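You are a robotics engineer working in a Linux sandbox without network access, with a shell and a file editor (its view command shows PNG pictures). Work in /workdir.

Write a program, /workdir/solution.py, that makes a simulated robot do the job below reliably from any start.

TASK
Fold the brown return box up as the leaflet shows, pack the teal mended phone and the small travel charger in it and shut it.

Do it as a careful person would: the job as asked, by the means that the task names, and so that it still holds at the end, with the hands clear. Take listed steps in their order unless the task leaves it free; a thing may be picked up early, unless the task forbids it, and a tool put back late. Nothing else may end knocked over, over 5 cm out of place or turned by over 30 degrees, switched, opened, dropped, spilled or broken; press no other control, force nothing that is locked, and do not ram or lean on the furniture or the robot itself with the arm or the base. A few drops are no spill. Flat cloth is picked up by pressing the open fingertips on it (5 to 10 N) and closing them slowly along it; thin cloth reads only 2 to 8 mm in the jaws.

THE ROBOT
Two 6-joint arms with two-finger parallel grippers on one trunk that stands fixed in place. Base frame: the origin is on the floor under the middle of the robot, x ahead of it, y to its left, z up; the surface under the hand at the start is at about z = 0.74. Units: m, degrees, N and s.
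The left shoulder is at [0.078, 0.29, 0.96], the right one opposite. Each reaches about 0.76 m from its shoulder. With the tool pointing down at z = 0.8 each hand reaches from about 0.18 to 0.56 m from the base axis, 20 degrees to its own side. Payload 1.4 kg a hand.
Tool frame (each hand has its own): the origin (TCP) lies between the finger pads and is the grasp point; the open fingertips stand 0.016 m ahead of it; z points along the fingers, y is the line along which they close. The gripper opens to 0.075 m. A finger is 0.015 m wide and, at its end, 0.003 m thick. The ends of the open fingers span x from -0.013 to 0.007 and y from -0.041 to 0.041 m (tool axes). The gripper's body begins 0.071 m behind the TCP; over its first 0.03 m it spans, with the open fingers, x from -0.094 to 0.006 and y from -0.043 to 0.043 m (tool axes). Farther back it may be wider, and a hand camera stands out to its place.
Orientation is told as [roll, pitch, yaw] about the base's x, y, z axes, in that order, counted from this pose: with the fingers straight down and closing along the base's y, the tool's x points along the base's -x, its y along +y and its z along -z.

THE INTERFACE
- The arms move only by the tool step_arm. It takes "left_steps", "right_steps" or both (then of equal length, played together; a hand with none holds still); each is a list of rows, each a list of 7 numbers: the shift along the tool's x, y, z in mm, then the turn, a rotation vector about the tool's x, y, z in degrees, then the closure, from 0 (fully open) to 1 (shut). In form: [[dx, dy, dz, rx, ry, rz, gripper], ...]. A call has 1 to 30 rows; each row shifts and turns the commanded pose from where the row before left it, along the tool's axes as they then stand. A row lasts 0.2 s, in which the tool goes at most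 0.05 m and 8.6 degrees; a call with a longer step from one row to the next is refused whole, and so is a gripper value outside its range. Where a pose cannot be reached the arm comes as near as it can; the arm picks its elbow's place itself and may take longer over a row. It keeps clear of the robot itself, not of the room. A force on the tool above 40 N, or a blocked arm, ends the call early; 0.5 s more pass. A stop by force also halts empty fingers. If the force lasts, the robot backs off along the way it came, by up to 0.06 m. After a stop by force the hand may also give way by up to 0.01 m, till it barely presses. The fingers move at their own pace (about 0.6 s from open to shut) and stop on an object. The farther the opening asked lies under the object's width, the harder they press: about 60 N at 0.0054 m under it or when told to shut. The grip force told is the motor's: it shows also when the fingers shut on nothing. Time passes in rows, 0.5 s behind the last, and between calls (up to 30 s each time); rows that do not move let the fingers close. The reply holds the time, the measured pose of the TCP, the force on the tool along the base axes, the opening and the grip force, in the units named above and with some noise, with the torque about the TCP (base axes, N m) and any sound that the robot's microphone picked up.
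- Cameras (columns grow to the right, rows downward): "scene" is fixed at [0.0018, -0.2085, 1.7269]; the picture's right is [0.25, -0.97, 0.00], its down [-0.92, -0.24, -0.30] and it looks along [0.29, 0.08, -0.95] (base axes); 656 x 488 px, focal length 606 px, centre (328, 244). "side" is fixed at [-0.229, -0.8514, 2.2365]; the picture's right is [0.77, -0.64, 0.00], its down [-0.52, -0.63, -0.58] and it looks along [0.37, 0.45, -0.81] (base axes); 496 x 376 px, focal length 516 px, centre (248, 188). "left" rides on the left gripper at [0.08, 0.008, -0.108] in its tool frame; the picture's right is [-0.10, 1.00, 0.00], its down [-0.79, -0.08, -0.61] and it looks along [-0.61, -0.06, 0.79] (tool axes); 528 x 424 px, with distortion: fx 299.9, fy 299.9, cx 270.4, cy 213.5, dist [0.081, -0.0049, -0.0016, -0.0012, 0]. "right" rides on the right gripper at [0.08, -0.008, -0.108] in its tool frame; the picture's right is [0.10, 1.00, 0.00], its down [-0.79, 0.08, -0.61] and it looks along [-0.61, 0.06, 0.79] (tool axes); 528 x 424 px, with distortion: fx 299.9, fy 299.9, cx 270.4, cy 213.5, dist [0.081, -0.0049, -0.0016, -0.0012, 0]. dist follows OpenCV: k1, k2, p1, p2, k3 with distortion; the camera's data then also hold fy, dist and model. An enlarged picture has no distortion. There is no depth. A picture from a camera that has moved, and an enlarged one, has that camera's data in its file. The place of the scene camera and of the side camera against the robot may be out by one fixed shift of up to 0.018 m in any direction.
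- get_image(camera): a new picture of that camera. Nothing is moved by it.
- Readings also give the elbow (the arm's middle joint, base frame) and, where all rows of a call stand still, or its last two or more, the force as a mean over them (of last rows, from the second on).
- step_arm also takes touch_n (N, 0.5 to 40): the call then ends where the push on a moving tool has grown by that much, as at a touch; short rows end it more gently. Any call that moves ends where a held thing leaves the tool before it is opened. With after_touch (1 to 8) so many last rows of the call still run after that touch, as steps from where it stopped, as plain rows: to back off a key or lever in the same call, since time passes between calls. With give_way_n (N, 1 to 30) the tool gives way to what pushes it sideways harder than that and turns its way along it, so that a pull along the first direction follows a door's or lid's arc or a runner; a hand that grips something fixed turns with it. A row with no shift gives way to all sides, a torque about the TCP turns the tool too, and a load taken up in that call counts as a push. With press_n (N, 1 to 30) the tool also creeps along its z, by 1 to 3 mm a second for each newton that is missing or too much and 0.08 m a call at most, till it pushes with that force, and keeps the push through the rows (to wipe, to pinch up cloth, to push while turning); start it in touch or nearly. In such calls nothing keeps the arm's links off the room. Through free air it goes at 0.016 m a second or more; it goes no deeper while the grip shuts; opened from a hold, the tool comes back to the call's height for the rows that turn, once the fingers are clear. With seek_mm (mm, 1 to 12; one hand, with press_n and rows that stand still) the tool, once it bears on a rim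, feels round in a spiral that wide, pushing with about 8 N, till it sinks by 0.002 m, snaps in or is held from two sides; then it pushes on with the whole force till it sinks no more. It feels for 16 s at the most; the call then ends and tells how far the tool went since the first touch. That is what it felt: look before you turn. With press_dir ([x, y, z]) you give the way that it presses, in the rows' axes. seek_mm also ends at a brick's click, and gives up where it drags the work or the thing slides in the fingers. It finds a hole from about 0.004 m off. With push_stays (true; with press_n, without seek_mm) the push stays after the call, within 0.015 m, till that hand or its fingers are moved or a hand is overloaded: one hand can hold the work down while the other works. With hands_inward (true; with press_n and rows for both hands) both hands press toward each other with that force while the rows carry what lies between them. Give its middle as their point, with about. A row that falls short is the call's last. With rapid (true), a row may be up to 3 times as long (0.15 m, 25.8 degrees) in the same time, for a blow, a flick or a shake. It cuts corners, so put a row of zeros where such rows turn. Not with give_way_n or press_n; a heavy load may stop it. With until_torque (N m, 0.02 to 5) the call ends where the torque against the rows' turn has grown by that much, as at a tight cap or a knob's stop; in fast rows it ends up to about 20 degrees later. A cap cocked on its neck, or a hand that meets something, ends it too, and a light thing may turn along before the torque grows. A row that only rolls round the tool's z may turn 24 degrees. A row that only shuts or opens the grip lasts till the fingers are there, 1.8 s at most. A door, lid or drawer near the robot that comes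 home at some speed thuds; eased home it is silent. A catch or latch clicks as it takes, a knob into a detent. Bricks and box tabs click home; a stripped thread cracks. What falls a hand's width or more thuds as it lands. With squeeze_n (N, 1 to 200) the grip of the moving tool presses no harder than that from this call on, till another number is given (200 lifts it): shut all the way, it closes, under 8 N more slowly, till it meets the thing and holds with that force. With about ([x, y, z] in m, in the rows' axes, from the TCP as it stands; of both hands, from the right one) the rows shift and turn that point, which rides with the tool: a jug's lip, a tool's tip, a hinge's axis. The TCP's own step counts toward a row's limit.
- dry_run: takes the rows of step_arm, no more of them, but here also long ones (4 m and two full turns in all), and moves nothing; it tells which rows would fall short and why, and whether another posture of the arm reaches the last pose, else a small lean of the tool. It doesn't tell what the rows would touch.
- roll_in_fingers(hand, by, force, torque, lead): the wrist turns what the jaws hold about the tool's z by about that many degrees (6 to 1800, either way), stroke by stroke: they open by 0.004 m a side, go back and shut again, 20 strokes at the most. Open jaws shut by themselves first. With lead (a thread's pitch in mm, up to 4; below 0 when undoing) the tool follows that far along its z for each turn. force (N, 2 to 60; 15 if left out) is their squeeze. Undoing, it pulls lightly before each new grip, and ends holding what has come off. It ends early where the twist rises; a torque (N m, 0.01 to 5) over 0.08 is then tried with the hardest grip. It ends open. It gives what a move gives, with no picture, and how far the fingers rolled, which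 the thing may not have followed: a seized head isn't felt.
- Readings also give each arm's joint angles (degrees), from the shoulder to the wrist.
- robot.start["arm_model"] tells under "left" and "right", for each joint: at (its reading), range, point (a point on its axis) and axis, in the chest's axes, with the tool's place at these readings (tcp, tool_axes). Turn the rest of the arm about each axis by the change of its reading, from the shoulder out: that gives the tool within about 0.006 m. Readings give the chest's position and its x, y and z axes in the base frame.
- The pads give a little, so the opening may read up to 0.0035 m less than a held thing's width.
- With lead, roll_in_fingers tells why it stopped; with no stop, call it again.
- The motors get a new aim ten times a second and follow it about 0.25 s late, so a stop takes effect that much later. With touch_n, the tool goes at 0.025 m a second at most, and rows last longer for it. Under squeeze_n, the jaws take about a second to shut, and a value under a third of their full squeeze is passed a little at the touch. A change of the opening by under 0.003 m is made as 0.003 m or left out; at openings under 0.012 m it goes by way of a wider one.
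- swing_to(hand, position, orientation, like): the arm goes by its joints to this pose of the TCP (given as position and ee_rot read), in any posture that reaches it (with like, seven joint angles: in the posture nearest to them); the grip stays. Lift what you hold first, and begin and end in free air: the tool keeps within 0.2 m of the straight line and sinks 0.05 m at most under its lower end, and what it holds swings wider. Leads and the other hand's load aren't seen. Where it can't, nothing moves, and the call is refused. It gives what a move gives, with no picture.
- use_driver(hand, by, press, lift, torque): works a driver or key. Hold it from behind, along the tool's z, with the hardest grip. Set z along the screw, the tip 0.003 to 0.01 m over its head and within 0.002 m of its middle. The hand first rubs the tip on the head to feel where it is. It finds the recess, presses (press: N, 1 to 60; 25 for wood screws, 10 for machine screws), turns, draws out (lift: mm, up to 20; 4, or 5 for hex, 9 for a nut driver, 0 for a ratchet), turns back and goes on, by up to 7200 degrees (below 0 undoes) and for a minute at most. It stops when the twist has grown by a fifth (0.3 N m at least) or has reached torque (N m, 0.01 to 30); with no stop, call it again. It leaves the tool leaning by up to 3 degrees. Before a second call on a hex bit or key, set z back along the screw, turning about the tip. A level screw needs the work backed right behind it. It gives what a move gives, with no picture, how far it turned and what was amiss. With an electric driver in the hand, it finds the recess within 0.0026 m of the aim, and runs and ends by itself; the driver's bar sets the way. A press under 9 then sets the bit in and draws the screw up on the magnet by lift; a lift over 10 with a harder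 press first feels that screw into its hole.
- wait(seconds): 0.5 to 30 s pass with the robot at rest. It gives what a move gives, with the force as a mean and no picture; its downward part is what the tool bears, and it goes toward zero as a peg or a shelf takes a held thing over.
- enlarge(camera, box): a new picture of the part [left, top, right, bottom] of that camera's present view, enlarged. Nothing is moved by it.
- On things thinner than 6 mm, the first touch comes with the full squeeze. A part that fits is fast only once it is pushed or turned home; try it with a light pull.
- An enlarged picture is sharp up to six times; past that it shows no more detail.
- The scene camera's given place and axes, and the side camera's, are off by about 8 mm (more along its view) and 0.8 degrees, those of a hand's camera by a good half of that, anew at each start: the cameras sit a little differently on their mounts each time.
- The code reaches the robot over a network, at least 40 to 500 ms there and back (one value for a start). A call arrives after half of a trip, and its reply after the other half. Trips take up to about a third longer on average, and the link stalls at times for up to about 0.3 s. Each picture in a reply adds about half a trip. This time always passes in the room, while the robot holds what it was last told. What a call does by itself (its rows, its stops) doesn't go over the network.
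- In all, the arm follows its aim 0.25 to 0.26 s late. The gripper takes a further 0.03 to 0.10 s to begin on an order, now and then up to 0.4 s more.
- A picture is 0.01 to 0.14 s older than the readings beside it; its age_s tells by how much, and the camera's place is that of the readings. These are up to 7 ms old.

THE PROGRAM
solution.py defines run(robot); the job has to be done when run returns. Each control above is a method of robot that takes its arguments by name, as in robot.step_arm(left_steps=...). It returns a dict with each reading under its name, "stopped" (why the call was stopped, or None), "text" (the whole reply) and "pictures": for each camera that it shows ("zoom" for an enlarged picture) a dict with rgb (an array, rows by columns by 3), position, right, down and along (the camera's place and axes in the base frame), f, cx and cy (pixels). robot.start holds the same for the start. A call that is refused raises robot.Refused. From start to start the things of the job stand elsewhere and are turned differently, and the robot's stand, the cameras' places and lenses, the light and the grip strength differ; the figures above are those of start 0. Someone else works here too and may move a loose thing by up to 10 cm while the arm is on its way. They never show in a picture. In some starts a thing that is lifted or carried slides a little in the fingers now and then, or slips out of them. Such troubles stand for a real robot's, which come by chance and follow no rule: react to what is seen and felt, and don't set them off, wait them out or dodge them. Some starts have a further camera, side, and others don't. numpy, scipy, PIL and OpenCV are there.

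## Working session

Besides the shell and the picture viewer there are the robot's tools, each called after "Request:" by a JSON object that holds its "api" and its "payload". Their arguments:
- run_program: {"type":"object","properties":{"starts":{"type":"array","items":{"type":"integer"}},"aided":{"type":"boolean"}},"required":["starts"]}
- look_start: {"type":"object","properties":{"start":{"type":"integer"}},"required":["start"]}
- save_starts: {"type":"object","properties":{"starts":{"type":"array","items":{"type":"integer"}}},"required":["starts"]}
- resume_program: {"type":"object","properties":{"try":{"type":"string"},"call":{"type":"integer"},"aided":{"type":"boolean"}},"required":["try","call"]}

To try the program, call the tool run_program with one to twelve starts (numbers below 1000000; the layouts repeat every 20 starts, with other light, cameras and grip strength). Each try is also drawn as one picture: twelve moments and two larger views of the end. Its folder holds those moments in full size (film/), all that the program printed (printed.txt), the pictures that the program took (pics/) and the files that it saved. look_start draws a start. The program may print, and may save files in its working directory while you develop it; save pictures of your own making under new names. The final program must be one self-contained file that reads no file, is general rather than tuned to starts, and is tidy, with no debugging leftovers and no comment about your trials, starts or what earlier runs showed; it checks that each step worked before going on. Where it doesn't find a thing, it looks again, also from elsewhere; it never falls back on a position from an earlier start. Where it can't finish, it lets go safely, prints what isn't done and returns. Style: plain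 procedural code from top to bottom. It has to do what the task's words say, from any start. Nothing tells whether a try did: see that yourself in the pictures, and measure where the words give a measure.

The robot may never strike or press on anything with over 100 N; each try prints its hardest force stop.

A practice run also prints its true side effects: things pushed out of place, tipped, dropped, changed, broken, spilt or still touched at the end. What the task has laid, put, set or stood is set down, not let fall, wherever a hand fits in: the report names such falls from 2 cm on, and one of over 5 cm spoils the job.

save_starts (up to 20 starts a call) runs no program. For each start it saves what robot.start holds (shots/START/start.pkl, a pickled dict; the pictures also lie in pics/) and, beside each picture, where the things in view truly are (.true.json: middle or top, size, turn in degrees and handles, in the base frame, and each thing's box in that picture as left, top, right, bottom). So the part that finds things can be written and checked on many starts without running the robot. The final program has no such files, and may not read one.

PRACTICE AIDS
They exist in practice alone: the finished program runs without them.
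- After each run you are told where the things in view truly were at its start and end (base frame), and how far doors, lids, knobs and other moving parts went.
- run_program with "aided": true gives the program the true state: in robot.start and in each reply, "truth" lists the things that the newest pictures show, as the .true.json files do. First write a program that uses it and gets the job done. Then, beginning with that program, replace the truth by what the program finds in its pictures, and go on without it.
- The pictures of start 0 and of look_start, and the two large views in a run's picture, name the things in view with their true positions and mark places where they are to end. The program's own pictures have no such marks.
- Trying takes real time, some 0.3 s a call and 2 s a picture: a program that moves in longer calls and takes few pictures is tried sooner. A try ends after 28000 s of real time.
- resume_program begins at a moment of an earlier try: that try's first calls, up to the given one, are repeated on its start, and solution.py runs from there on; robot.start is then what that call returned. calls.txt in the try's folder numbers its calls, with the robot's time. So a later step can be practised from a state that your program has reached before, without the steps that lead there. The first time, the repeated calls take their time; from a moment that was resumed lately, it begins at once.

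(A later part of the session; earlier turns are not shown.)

```bash
cd /workdir && ls && wc -l src/*.py && cat mk.sh && cat src/a_core.py
```

```text
__pycache__
mk.sh
pics
runs
shots
solution.py
src
src_078
src_108
src_122
src_139
src_147
src_154
src_158
start0
w
   413 src/a_core.py
   375 src/b_see.py
    43 src/c_box.py
   156 src/c_fit.py
   260 src/d_move.py
   207 src/dev.py
    72 src/e_cal.py
   429 src/f_fold.py
    13 src/full.py
   141 src/g_lid.py
   168 src/h_things.py
   116 src/i_run.py
    13 src/x.py
  2406 total
#!/bin/bash
cd /workdir/src; if [ $# = 0 ]; then set a_core.py b_see.py c_box.py c_fit.py d_move.py f_fold.py g_lid.py h_things.py dev.py e_cal.py i_run.py x.py; fi; cat "$@" > ../solution.py; python3 -m py_compile ../solution.py
import itertools
import re

import cv2
import numpy as np
from scipy.optimize import least_squares
from scipy.spatial.transform import Rotation

HANDS = ("left", "right")
DEG = np.pi / 180
UP = np.array([0.0, 0.0, 1.0])
BOARD_Z = 0.746          # the top of the work board; the calibration ties both arms to this plane
CARD = 0.0028            # thickness of the card

S = {}                   # all that the program has learnt so far


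class GiveUp(Exception):
    """One try at a step has failed."""


class Unfinished(Exception):
    """The job cannot be finished."""


# ---------------------------------------------------------------- poses

def rx(a):
    c, s = np.cos(a), np.sin(a)
    return np.array([[1, 0, 0], [0, c, -s], [0, s, c]])


def ry(a):
    c, s = np.cos(a), np.sin(a)
    return np.array([[c, 0, s], [0, 1, 0], [-s, 0, c]])


def rz(a):
    c, s = np.cos(a), np.sin(a)
    return np.array([[c, -s, 0], [s, c, 0], [0, 0, 1]])


def rot(v):
    return cv2.Rodrigues(np.asarray(v, float))[0]


def rotvec(R):
    return Rotation.from_matrix(R).as_rotvec()


def frame(R=np.eye(3), p=(0, 0, 0)):
    T = np.eye(4)
    T[:3, :3] = R
    T[:3, 3] = p
    return T


def inv(T):
    return frame(T[:3, :3].T, -T[:3, :3].T @ T[:3, 3])


def nudge(x):
    return frame(rot(x[3:]), x[:3])


def carry(T, X):
    return np.asarray(X) @ T[:3, :3].T + T[:3, 3]


def shifted(T, d):
    return frame(T[:3, :3], T[:3, 3] + d)


def unit(v):
    return np.asarray(v, float) / np.linalg.norm(v)


def norm(v):
    return float(np.linalg.norm(v))


def wrap(a):
    return (a + np.pi) % (2 * np.pi) - np.pi


def yaw_of(T):
    return np.arctan2(T[1, 0], T[0, 0])


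def between(A, B, t):
    return frame(A[:3, :3] @ rot(t * rotvec(A[:3, :3].T @ B[:3, :3])), A[:3, 3] + t * (B[:3, 3] - A[:3, 3]))


def tool(fingers, camera_side):
    """Tool axes with the fingers along one direction and the hand camera toward another."""
    z = unit(fingers)
    x = unit(np.asarray(camera_side, float) - z * (z @ camera_side))
    return np.stack([x, np.cross(z, x), z], 1)


def toward(heading):
    return np.array([np.cos(heading * DEG), np.sin(heading * DEG), 0.0])


def leaning(heading, tilt, camera_heading):
    """Tool axes of a hand whose top leans toward one heading and whose camera stands toward another (degrees)."""
    return rot(np.cross(UP, toward(heading)) * tilt * DEG) @ tool(-UP, toward(camera_heading))


# ---------------------------------------------------------------- the arms

ARM_FOOT = {"left": np.array([0.06, 0.3, 0.96]), "right": np.array([0.06, -0.3, 0.96])}
SHOULDER, UPPER_ARM, FOREARM, FOREARM_BEND, WRIST = 0.02, 0.264, 0.2522, 13.76 * DEG, 0.074
TCP = np.array([0.044, 0, 0.1663])                       # from the wrist's middle, tool axes
TIP = frame(p=(0, 0, 0.016))                             # the fingertips, from the TCP
POINT_DOWN = np.diag([-1.0, 1.0, -1.0])
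LOWEST = np.array([-120, -30, 22, -86, -84, -115]) * DEG
HIGHEST = np.array([120, 110, 165, 86, 84, 115]) * DEG
STIFFNESS = np.array([80, 80, 80, 10, 10, 10.0])         # N m / rad
FRICTION = np.array([0.31, 0.3, 0.5, 0.51, 0.58, 0.6]) * DEG             # how far a joint trails its aim,
FRICTION_BY_LOAD = np.array([0, 0.083, 0.043, 0.32, 0.75, 0]) * DEG      # and how much farther for each N m of weight
WEIGHTS = np.array([14.7, 9.8, 4.9, 8.8])                # N, at the elbow, the wrist's two joints and the hand
FARTHEST_AIM = 0.135                                     # an arm that stays farther from its aim counts as blocked
BACKLASH = np.array([0.18, 0.07, 0.05, 0.0, 0.07, 0.1]) * DEG


def links(hand, q):
    """Shoulder, elbow, the wrist's two joints and the TCP's pose at the joint angles q."""
    A = rz(q[0])
    shoulder = ARM_FOOT[hand] + A[:, 0] * SHOULDER
    elbow = shoulder + A @ ry(q[1])[:, 2] * UPPER_ARM
    pitch = elbow + A @ ry(q[1] + q[2] - FOREARM_BEND)[:, 2] * FOREARM
    B = A @ ry(q[1] + q[2] + q[3])
    wrist = pitch + B[:, 2] * WRIST
    R = B @ rx(q[4]) @ rz(q[5])
    return shoulder, elbow, pitch, wrist, frame(R, wrist + R @ TCP)


def forward(hand, q):
    return links(hand, q)[4]


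def inverse(hand, T):
    W = T[:3, 3] - T[:3, :3] @ TCP - ARM_FOOT[hand]
    turn = np.arctan2(W[1], W[0])
    W, R = rz(-turn) @ W, rz(-turn) @ T[:3, :3]
    pitch = np.arctan2(R[0, 2], R[2, 2]) % (2 * np.pi)
    M = ry(-pitch) @ R
    x, z = W[0] - SHOULDER - WRIST * np.sin(pitch), W[2] - WRIST * np.cos(pitch)
    bend = np.arccos(np.clip((x * x + z * z - UPPER_ARM ** 2 - FOREARM ** 2) / (2 * UPPER_ARM * FOREARM), -1, 1))
    lift = np.arctan2(x, z) - np.arctan2(FOREARM * np.sin(bend), UPPER_ARM + FOREARM * np.cos(bend))
    bend += FOREARM_BEND
    return np.array([turn, lift, bend, pitch - lift - bend, np.arctan2(-M[1, 2], M[2, 2]), np.arctan2(-M[0, 1], M[0, 0])])


def foot_error(hand, fix):
    foot = frame(p=ARM_FOOT[hand])
    return foot @ nudge(fix[6:12]) @ inv(foot)


def true_tip(hand, q, side=0.0, fix=None):
    """Where the fingertips truly are at these motor angles; side tells where each joint sits in its play."""
    fix = S[hand]["fix"] if fix is None else fix
    return foot_error(hand, fix) @ forward(hand, q + fix[:6] - BACKLASH * side) @ TIP


def joints_for(hand, T):
    fix = S[hand]["fix"]
    return inverse(hand, inv(foot_error(hand, fix)) @ T @ inv(TIP)) - fix[:6]


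def joints_in_range(hand, T):
    """Joint angles for this pose; where the arm is too short or the wrist too bent, the hand tilts about its fingertips."""
    q = joints_for(hand, T)
    axis = rz(q[0])[:, 1]
    for tilt in np.arange(0.5, 40, 0.5):
        if q[2] > LOWEST[2] - DEG and q[3] < HIGHEST[3] + DEG:
            break
        q = joints_for(hand, frame(rot(-axis * tilt * DEG) @ T[:3, :3], T[:3, 3]))
    return np.clip(q, LOWEST - DEG, HIGHEST + DEG)


def camera_room(T):
    """How far the hand camera stays from the robot's shelf at this pose."""
    x, _, z = carry(T, (0.08, 0, -0.124))
    return max(x - 0.19, z - 0.9)


def joint_slack(hand, T):
    """How far, in degrees, the nearest joint stays from its end at this pose."""
    q = joints_for(hand, T)
    return min((q - LOWEST).min(), (HIGHEST - q).min()) / DEG


def slack(hand, T):
    """The joints' slack, or less where the camera has little room; 2 mm of that count as a degree."""
    return min(joint_slack(hand, T), camera_room(T) / 0.002)


def play_side(hand):
    return np.tanh((S[hand]["aim"] - S[hand]["q"]) / (0.2 * DEG))


def tip(hand):
    return true_tip(hand, S[hand]["q"], play_side(hand))


def give(hand, q, force, point=None):
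    """How far the soft joints give when the hand pushes with this force at this point (the fingertips if None)."""
    T = true_tip(hand, q)
    own = np.zeros(3) if point is None else carry(inv(T), point)
    return np.array([carry(true_tip(hand, q + e * 1e-5), own) - carry(T, own) for e in np.eye(6)]) @ force / 1e-5 / STIFFNESS


def friction(hand, q):
    def energy(q):
        _, elbow, pitch, wrist, T = links(hand, q)
        return WEIGHTS @ (elbow[2], pitch[2], wrist[2], carry(T, (-0.04, 0, -0.1))[2])

    return FRICTION + FRICTION_BY_LOAD * np.abs(np.array([energy(q + e * 1e-4) for e in np.eye(6)]) - energy(q)) / 1e-4


def read_pose(reply, hand):
    R = Rotation.from_euler("xyz", reply[hand + "_ee_rot"], degrees=True).as_matrix() @ POINT_DOWN
    return frame(R, reply[hand + "_position"])


def note(reply):
    S["reply"] = reply
    S["clicks"] = S.get("clicks", 0) + "".join(re.findall(r"heard:.*", reply["text"])).count("click")
    for hand in HANDS:
        S[hand]["q"] = inverse(hand, read_pose(reply, hand))
        S[hand]["width"] = reply[hand + "_width"]


def swing(hand, T):
    """A free move to an absolute pose, after which the arm's aim is known exactly."""
    q = joints_for(hand, T)
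    pose = forward(hand, q)
    angles = Rotation.from_matrix(pose[:3, :3] @ POINT_DOWN).as_euler("xyz", degrees=True)
    note(S["robot"].swing_to(hand=hand, position=pose[:3, 3].tolist(), orientation=angles.tolist()))
    S[hand].update(aim=q, goal=T, astray=False, load=np.zeros(6))


def rows_between(hand, a, b, parts, grip):
    poses = [forward(hand, q) for q in np.linspace(a, b, parts + 1)]
    steps = [inv(A) @ B for A, B in zip(poses, poses[1:])]
    return [[*(D[:3, 3] * 1000).tolist(), *(rotvec(D[:3, :3]) / DEG).tolist(), float(grip)] for D in steps]


def short_rows(text):
    """The numbers of the rows that a reply names as out of reach."""
    return [int(n) for rows in re.findall(r"(?:fall short|as far as the arm can): row ([\d, ]+)", text) for n in rows.split(",")]


def send(aims, grips=None, **options):
    """Play lists of joint aims, one row each, or more where a row would be too long."""
    count = max(len(a) for a in aims.values())
    done = 0
    while done < count:
        rows, owner = {hand: [] for hand in aims}, []
        for i in range(done, count):
            ends = {hand: np.clip(a[min(i, len(a) - 1)], LOWEST - DEG, HIGHEST + DEG) for hand, a in aims.items()}
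            steps = [inv(forward(hand, S[hand]["aim"])) @ forward(hand, q) for hand, q in ends.items()]
            parts = int(max(max(norm(D[:3, 3]) / 0.045, norm(rotvec(D[:3, :3])) / (7.8 * DEG)) for D in steps)) + 1
            if owner and len(owner) + parts > 30:
                break
            for hand, q in ends.items():
                if grips and hand in grips:
                    S[hand]["grip"] = grips[hand][min(i, len(grips[hand]) - 1)]
                rows[hand] += rows_between(hand, S[hand]["aim"], q, parts, S[hand]["grip"])
                S[hand]["aim"] = q
            owner += [i] * parts
        was = {h: S[h]["q"] for h in HANDS}
        reply = S["robot"].step_arm(**{hand + "_steps": r for hand, r in rows.items()}, **options)
        note(reply); log(aims, was)
        done = owner[-1] + 1
        if reply["stopped"]:
            if not S.get("quiet"): print("STOP", where(), reply["stopped"][11:70])
            others = {hand: [S[hand]["aim"]] * 3 for hand in HANDS if hand not in aims and S[hand]["load"].any()}
            for hand in HANDS:
                S[hand].update(aim=S[hand]["q"], astray=True)
            if "left the tool" not in reply["stopped"]:
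                for hand in HANDS:
                    S[hand]["load"] = np.zeros(6)
                raise GiveUp(reply["stopped"])
            if others:
                send(others)
            done = owner[min(int(re.search(r"row (\d+)", reply["stopped"])[1]), len(owner)) - 1]
        elif short_rows(reply["text"]):
            print("SHORT", where(), [l[:5] + re.sub("the arm would|short by| degrees", "", l[58:]) for l in reply["text"].splitlines() if "reach" in l])
            for hand in aims:
                S[hand].update(aim=S[hand]["q"] + S[hand]["load"], astray=True)
            if max(map(float, re.findall(r"short by ([\d.]+) m", reply["text"])), default=1) > 0.012:
                raise GiveUp("a hand could not get to its place")


def aims_along(hand, poses, pushes=None):
    """Joint aims that lead the soft, rubbing joints through these poses; pushes lists (force, point) pairs for each."""
    arm = S[hand]
    side = np.clip((arm["aim"] - arm["q"] - arm["load"]) / friction(hand, arm["q"]), -1, 1)
    last, aims = arm["q"], []
    for i, T in enumerate(poses):
        q = joints_in_range(hand, T)
        arm["load"] = sum((give(hand, q, *p) for p in (pushes[i] if pushes else ())), np.zeros(6))
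        side = np.clip(side + (q - last) / (0.12 * DEG), -1, 1)
        lead = (friction(hand, q) + BACKLASH) * side
        while norm((forward(hand, q + lead + arm["load"]) - forward(hand, q))[:3, 3]) > FARTHEST_AIM:
            arm["load"] = 0.97 * arm["load"]
        aims.append(q + lead + arm["load"])
        last = q
    arm["goal"] = poses[-1]
    return aims


def line(A, B, pace=0.02):
    turn = norm(rotvec(A[:3, :3].T @ B[:3, :3]))
    n = int(max(norm(B[:3, 3] - A[:3, 3]) / pace, turn / (7 * DEG))) + 1
    return [between(A, B, (i + 1) / n) for i in range(n)]


def route(hand, stations, pace=0.02):
    poses, last = [], tip(hand)
    for T in stations:
        poses += line(last, T, pace)
        last = T
    return poses


def follow(hand, poses, pushes=None, grip=None, rest=0, **options):
    aims = aims_along(hand, poses, pushes)
    send({hand: aims + aims[-1:] * rest}, None if grip is None else {hand: np.atleast_1d(grip)}, **options)


def track(hand, poses, pushes, piece=3, most=7.0, grips=None, behind=1.0):
    """Follow a path against a load: after every few rows, what the joints lag behind is added to their aims.
    Where the fingertips are farther behind than is allowed, the path waits for them."""
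    arm = S[hand]
    aims, extra = aims_along(hand, poses, pushes), np.zeros(6)
    limit = np.abs([give(hand, arm["q"], most * e) for e in np.eye(3)]).max(0) + 0.5 * DEG
    for i in range(0, len(poses), piece):
        part = aims[i:i + piece]
        T = poses[i + len(part) - 1]
        for gain in (0.7, 1, 1, 1, 1):
            send({hand: [a + extra for a in part]}, None if grips is None else {hand: grips[i:i + piece][-len(part):]})
            extra = np.clip(extra + gain * (joints_in_range(hand, T) + BACKLASH * play_side(hand) - arm["q"]), -limit, limit)
            if S.get("trace") == "polar" and "H" in S: polar(hand, S["H"], str(np.int32(np.round((tip(hand) - T)[:3, 3] @ S["H"][:3, :3] * 1000))))
            elif S.get("trace") in HANDS: trace(hand, T)
            if norm((T - tip(hand))[:3, 3]) < behind:
                break
            part = part[-1:]
    arm["load"] = arm["load"] + extra


def ease_off(hand, poses):
    """Follow these poses while the push that the hand has built up fades away."""
    load = S[hand]["load"]
    aims = aims_along(hand, poses)
    send({hand: [a + load * share for a, share in zip(aims, np.linspace(1, 0, len(aims) + 1)[1:])]})


def settle(hand, T=None, within=0.0012):
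    """Correct the aim until the fingertips rest at T."""
    arm = S[hand]
    T = arm["goal"] = arm["goal"] if T is None else T
    for allowed in (0.035, 0.018, 0.012):
        off = (tip(hand) - T)[:3, 3]
        if norm(off) < within:
            return True
        if norm(np.r_[off[:2], max(off[2], 0.4 * off[2])]) > allowed:
            peek("blocked", hand); print("off", where(), (tip(hand) - T)[:3, 3] * 1000, arm["q"] / DEG, (arm["aim"] - arm["q"]) / DEG, (joints_for(hand, T) - arm["q"]) / DEG, allowed)
            raise GiveUp(f"something is in the way of the {hand} hand")
        error = joints_in_range(hand, T) + BACKLASH * play_side(hand) - arm["q"]
        lead = (arm["aim"] - arm["q"] - arm["load"]) * np.sign(error)
        lead = np.sign(error) * np.maximum(lead, 0.75 * friction(hand, arm["q"]))
        off = np.abs(error) > np.array([0.06, 0.07, 0.08, 0.15, 0.15, 0.5]) * DEG
        rest = 0.5 * (arm["aim"] - arm["q"] - arm["load"])
        send({hand: [arm["q"] + arm["load"] + np.where(off, lead + error, rest)]})
    return norm(tip(hand)[:3, 3] - T[:3, 3]) < within


def go(hand, *stations, pace=0.03, grip=None, within=None):
    follow(hand, route(hand, stations, pace), grip=grip, rest=3 if within else 0)
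    if within:
        settle(hand, within=within)


def push(hand, force, rows=3):
    """Push with the fingertips from where they are."""
    arm = S[hand]
    load = give(hand, arm["q"], force)
    aim = arm["q"] + load + friction(hand, arm["q"]) * np.clip(load / (0.5 * DEG), -1, 1)
    arm["load"] = load
    send({hand: list(np.linspace(arm["aim"], aim, rows + 1)[1:])})


def closure(width):
    return float(np.clip(1 - width / 0.075, 0, 1))


def set_grip(hand, closure, rows=3, **options):
    send({hand: [S[hand]["aim"]] * rows}, {hand: [closure]}, **options)


def begin(robot):
    S.clear()
    S["robot"] = robot
    for hand in HANDS:
        S[hand] = dict(fix=FIX_GUESS.copy(), grip=0.0, load=np.zeros(6), astray=True, views=[], apexes=[])
    note(robot.start)
    for hand in HANDS:
        S[hand]["aim"] = S[hand]["q"]
        S[hand]["mount"] = inv(read_pose(robot.start, hand) @ TIP) @ camera_frame(robot.start["pictures"][hand])
```

```bash
cd /workdir && cat src/d_move.py
```

```text
# ---------------------------------------------------------------- ways of touching

def finger_corners(depth):
    """Corners of the shut fingers, from their end back to this depth (m)."""
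    return np.vstack([corners((-6 - 0.9 * d, 6), (-2.3 - 0.18 * d, 2.3 + 0.18 * d), (-d,)) for d in (0, depth * 1000)])


def touching(R, point, way, depth=0.0):
    """The pose in which the shut fingers, coming along this way, just reach the plane through the point."""
    return frame(R, point - way * ((finger_corners(depth) @ R.T @ way).max() - 0.0007))


def drawn_back(T, distance):
    return T @ frame(p=(0, 0, -distance))


def least_slack(hand, poses):
    return min(slack(hand, T) for T in poses)


def is_clear(hand, poses):
    """Whether the arm can take these poses without meeting the robot's body or the other arm."""
    keys = [poses[i] for i in np.unique(np.linspace(0, len(poses) - 1, 14).astype(int))]
    way = list(np.linspace(S[hand]["aim"], joints_in_range(hand, above(keys[0], 0.16)), 7)) + [joints_for(hand, T) for T in keys]
    rows = [rows_between(hand, a, b, 1, S[hand]["grip"])[0] for a, b in zip(way, way[1:])]
    text = S["robot"].dry_run(**{hand + "_steps": rows})["text"]
    if max(short_rows(text), default=0) > 6 and not S.get("quiet"): print("[" + re.findall(r"fall short.*?: (.*?);", text)[0][-14:] + "]", end=" ")
    return max(short_rows(text), default=0) <= 6


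def first_clear(hand, plans, enough, least):
    """The first of these lists of poses that keeps the joints well off their ends, else the one that comes nearest."""
    rated = sorted(((min(least_slack(hand, poses), enough), poses) for poses in plans), key=lambda pair: -pair[0])
    return next((poses for margin, poses in rated if margin > least and is_clear(hand, poses)), None)


def best_of(hand, plans, enough=6):
    poses = first_clear(hand, plans, enough, -1)
    if poses is None:
        raise GiveUp(f"the {hand} hand cannot reach its work")
    return poses


def travel(hand, *stations, grip=None):
    """Go through free air; the wrist turns joint by joint, so that it stays within its range."""
    poses, last = [], tip(hand)
    for T in stations:
        a, b = joints_in_range(hand, last), joints_in_range(hand, T)
        n = int(max(np.abs(b - a).max() / (7 * DEG), norm(T[:3, 3] - last[:3, 3]) / 0.035)) + 1
        for t in np.arange(1, n + 1) / n:
            P = true_tip(hand, a + t * (b - a))
            poses.append(shifted(P, UP * max(0, last[2, 3] + t * (T[2, 3] - last[2, 3]) - P[2, 3])))
        last = T
    follow(hand, poses, grip=grip)


def above(T, height):
    return shifted(T, UP * max(0, BOARD_Z + height - T[2, 3]))


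def come_to(hand, T, grip, height=0.09, within=0.0015):
    """Rise, cross over and come down on T."""
    go(hand, above(tip(hand), height))
    travel(hand, above(T, height), grip=grip)
    go(hand, T, pace=0.02, within=within)


def withdraw(hand, grip=None):
    go(hand, above(tip(hand), 0.16))
    travel(hand, park(hand), grip=grip)
    swing(hand, park(hand))


def pin(hand, point, leans, force=18, brace=(0, 0, 0)):
    """Hold the card down at this point with the shut fingers, braced against a sideways push that is to come."""
    poses = best_of(hand, ([shifted(touching(R, point, -UP), UP * z) for z in (0.008, 0, 0.07)] for R in leans))
    come_to(hand, poses[0], 1.0, 0.07, 0.002)
    forces = np.r_[0, 0, 0, np.linspace(2, force, 6)]
    way = [between(poses[0], poses[1], min(1, (i + 1) / 3)) for i in range(len(forces))]
    follow(hand, way, [[(np.multiply(brace, f / force) - UP * f, None)] for f in forces], rest=2)


def unpin(hand, away=UP * 0.02):
    T = tip(hand)
    ease_off(hand, [shifted(T, UP * z) for z in (0.001, 0.001, 0.002, 0.003)])
    go(hand, shifted(T, away), pace=0.01)


def turn_by_force(hand, poses, pushes, more, most, drift=lambda: np.zeros(3)):
    """Turn a panel with pushes that grow till the crease yields; the path waits for the fingertip.
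    Each push is a force and its point; drift tells how far the card has crept. Returns by how much the pushes were raised."""
    points = np.array([point for (_, point), in pushes])
    own, reached = carry(inv(poses[0]), points[0]), -1
    while more <= most:
        crept = drift()
        i = np.linalg.norm(points + crept - carry(tip(hand), own), axis=1).argmin()
        if S.get("trace") in HANDS: print(i, round(more, 1), end=" "); trace(hand, poses[i])
        if S.get("trace") == "polar": polar(hand, S["H"], f"{i} {more:.1f} " + str(np.int32(np.round(((tip(hand) - poses[i])[:3, 3] - crept) @ S["H"][:3, :3] * 1000))) + str(np.int32(np.round(crept @ S["H"][:3, :2] * 1000))))
        if i == len(poses) - 1:
            print("f", round(more, 1), end=" ")
            return more
        more, reached = more + 0.7 * (i <= reached), max(i, reached)
        ahead = np.minimum([i + 1, i + 2], len(poses) - 1)
        T = shifted(poses[ahead[1]], crept)
        follow(hand, [between(tip(hand), T, 0.5), T], [[(force + unit(force) * more, point + crept) for force, point in pushes[k]] for k in ahead])
    raise GiveUp("a crease does not yield")


def arc(H, R, angles, radii, along=0.0, depth=0.0):
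    """Poses of the shut fingers against a panel's outer face as it turns about the crease H, and the face's normals."""
    poses, normals = [], []
    for angle, radius in zip(angles, np.broadcast_to(radii, len(angles))):
        P = H @ frame(ry(-angle * DEG))
        poses.append(touching(R, carry(P, (radius, along, -CARD / 2)), P[:3, 2], depth))
        normals.append(P[:3, 2])
    return poses, normals


def panel_way(H, R, length, peak, righting, along=0.0, rest=41):
    """Poses and pushes that turn a panel of this length from its rest up to the peak. The hand begins with the axes R and
    rights itself as the panel rises, so that the panel's edge rides on the fingers for as long as it can. Once the tips take
    over, they also bear down, so as not to slide off the edge."""
    poses, pushes = [], []
    for angle in np.linspace(rest - 8, peak, int((peak - rest + 8) / 5)):
        turn = np.clip(angle - 30, 0, righting)
        radius = length - np.interp(angle - righting, (35, 90), (0.0135, 0.012))
        (T,), _ = arc(H, rot(-H[:3, 1] * turn * DEG) @ R, [angle], radius, along, length - radius)
        torque = np.interp(angle, (rest - 8, 1.6 * rest, 150), (0.01, 0.095, 0.11))
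        ahead = np.interp(angle, (max(righting + 45, 85), max(righting + 60, 105), 140, 170), (5, 18, 18, 0))
        poses.append(T)
        pushes.append([(H[:3, :3] @ ry(-(angle + ahead) * DEG) @ UP * torque / np.interp(angle - turn, (45, 60), (length, radius)), T[:3, 3])])
    return poses, pushes


def fold_panel(hand, name, H, R, length, peak, along=0.0):
    """Fold a panel whose edge lies on this hand's shut fingers, while the other hand pins the card beside it.
    A first stroke breaks the crease; the second goes far past the mark, since the card springs back."""
    pinned = tip(other(hand))
    S["H"] = H

    def drift():
        return H[:3, 0] * ((tip(other(hand)) - pinned)[:3, 3] @ H[:3, 0])

    if S["angles"][name] < 33:
        first = carry(inv(H), tip(hand)[:3, 3])[0]
        angles = np.arange(8, 66, 5)
        poses, normals = arc(H, R, angles, np.interp(angles, (8, 50), (first, length - 0.012)), along)
        turn_by_force(hand, poses, [[(3.5 * unit(n - H[:3, 0] * np.interp(a, (20, 60), (0.3, 0))), T[:3, 3])] for a, n, T in zip(angles, normals, poses)], 0, 10, drift)
        peek("broken", hand)
        ease_off(hand, line(tip(hand), drawn_back(tip(hand), 0.04), 0.006))
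        go(hand, shifted(tip(hand), H[:3, 0] * 0.025), drawn_back(panel_way(H, R, length, peak, 0, along)[0][0], 0.03), pace=0.012)
    for righting in (58, 50, 42, 28, 14, 0):
        poses, pushes = panel_way(H, R, length, peak, righting, along, np.clip(S["angles"][name], 41, 80))
        if least_slack(hand, poses) > 3 and is_clear(hand, [shifted(T, -H[:3, 0] * 0.02) for T in poses]):
            break
    go(hand, shifted(poses[0], drift()), pace=0.01, within=0.003)
    print("r", righting, end=" ")
    expect({name: 0.53 * peak}, (name,))
    turn_by_force(hand, poses, pushes, 0, 7, drift)
    print("c", round(drift() @ H[:3, 0] * 1000), end=" ")
    peek("peak", hand)
    T = frame(poses[-1][:3, :3], carry(H, (0, along, length + 0.008)) + drift())
    ease_off(hand, line(tip(hand), T, 0.004))
    go(hand, shifted(T, UP * 0.02 + H[:3, 0] * 0.03), pace=0.01)


def leans_of(hand, way, tilts):
    """Tool axes that lean toward this heading with the fingers closing that way, or turned a little from it."""
    return [leaning(way + off, tilt, way + off + (90 if hand == "left" else -90))
            for tilt in tilts for off in (0, -15, 15, -28)]


def opening(hand):
    """How far a hand has to open to come free: card that is not locked yet springs after the fingers."""
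    width = S[hand]["width"]
    if width < 0.001:
        return 0.0
    return width + 0.014 if "front" in S["caught"] and S[hand]["grip"] == 1 else max(width + 0.014, 0.055)


def clear_hands():
    """Take the load off both hands, let go of the box and park them; the hand that pins it goes last."""
    busy = [hand for hand in HANDS if S[hand]["astray"] or norm((tip(hand) - park(hand))[:3, 3]) > 0.03]
    busy.sort(key=lambda hand: norm(S[hand]["load"]))
    letting_go = (lambda hand: ease_off(hand, [tip(hand)] * 2),
                  lambda hand: set_grip(hand, closure(opening(hand)), squeeze_n=200),
                  lambda hand: go(hand, drawn_back(tip(hand), 0.075), pace=0.012),
                  lambda hand: go(hand, shifted(above(tip(hand), 0.12), (max(0, 0.03 - camera_room(tip(hand))), 0, 0)), pace=0.015))
    parking = (withdraw, lambda hand: swing(hand, park(hand)))
    for hand, step in [*itertools.product(busy, letting_go), *itertools.product(busy, parking)]:
        try:
            step(hand)
        except (GiveUp, S["robot"].Refused):
            continue


def expect(angles, *groups):
    """Note the angles that a step should leave behind, and which creases have to be searched for afterwards."""
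    S["angles"].update(angles)
    S["touched"] += groups or [(name,) for name in angles]


def look_at_box(states, margin):
    X = np.vstack([slab_corners(panel_moves(state)).reshape(-1, 3) for state in states])
    return read_card(look_closely(np.vstack([X + d for d in corners((-margin, margin), (-margin, margin), (0,))])))


def look_from_above(state, hand):
    middle = slab_corners(panel_moves(state)).mean((0, 1))
    way = heading(middle - ARM_FOOT[hand])
    views = [viewpoint(hand, middle, leaning(way + 180, tilt, way + 180), 0.34) for tilt in (0, 10, 20, 30, 40)]
    T = max(views, key=lambda T: min(slack(hand, T), 8))
    travel(hand, T, grip=0.0)
    follow(hand, [T] * 2)
    picture = read_card(look(hand))
    withdraw(hand)
    return picture


def observe(before):
    """Find the box as the last step should have left it, or as it was before; look farther and from elsewhere if need be."""
    guesses, helpers = [box_state(), before], []
    for margin, hand in ((25, None), (150, None), (25, "left"), (150, None), (25, "right")):
        picture = look_at_box(guesses, margin)
        if hand and (helpers or outline_match(picture, guesses[0])[0] < 0.9 or outline_match(picture, guesses[0])[1] < 0.7):
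            helpers = [look_from_above(guesses[0], hand)]
        turns = range(-24, 25, 3) if margin < 100 else range(-90, 91, 5)
        pictures = [picture] + helpers * (margin < 100)
        states = [fit_state(pictures, shift_roughly(picture, guess, turns), S["touched"]) for guess in guesses]
        state = max(states, key=lambda state: agreement(pictures, state) + 40 * (state is states[0]))
        match, seen = outline_match(picture, state)
        report(pictures, state, match, seen)
        if margin < 100 and match > 0.87 and (seen > 0.7 or helpers):
            S["box"] = lying(state["x"] / 1000, state["y"] / 1000, state["yaw"] * DEG)
            S["angles"], S["touched"] = {name: state[name] for name in CREASES}, []
            return
        guesses = [{**guess, "x": state["x"], "y": state["y"], "yaw": state["yaw"]} for guess in [state] + guesses[:1]]
        if margin > 100:
            S["touched"] += [(name,) for name in CREASES if S["angles"][name] > 0 and name not in S["caught"] and (name,) not in S["touched"]]
    raise Unfinished("the box is not to be made out")


def until(what, done, step, tries=3):
    """Do a step and look at the outcome, again where it has not worked."""
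    for _ in range(tries):
        if done():
            return
        S["before"] = box_state()
        try:
            step()
        except GiveUp as trouble:
            print(f"Could not {what} this time: {trouble}")
            clear_hands()
        S["what"] = what
        observe(S["before"])
        ckpt(str(S["robot"].n))
    if not done():
        raise Unfinished(f"could not {what}")
```

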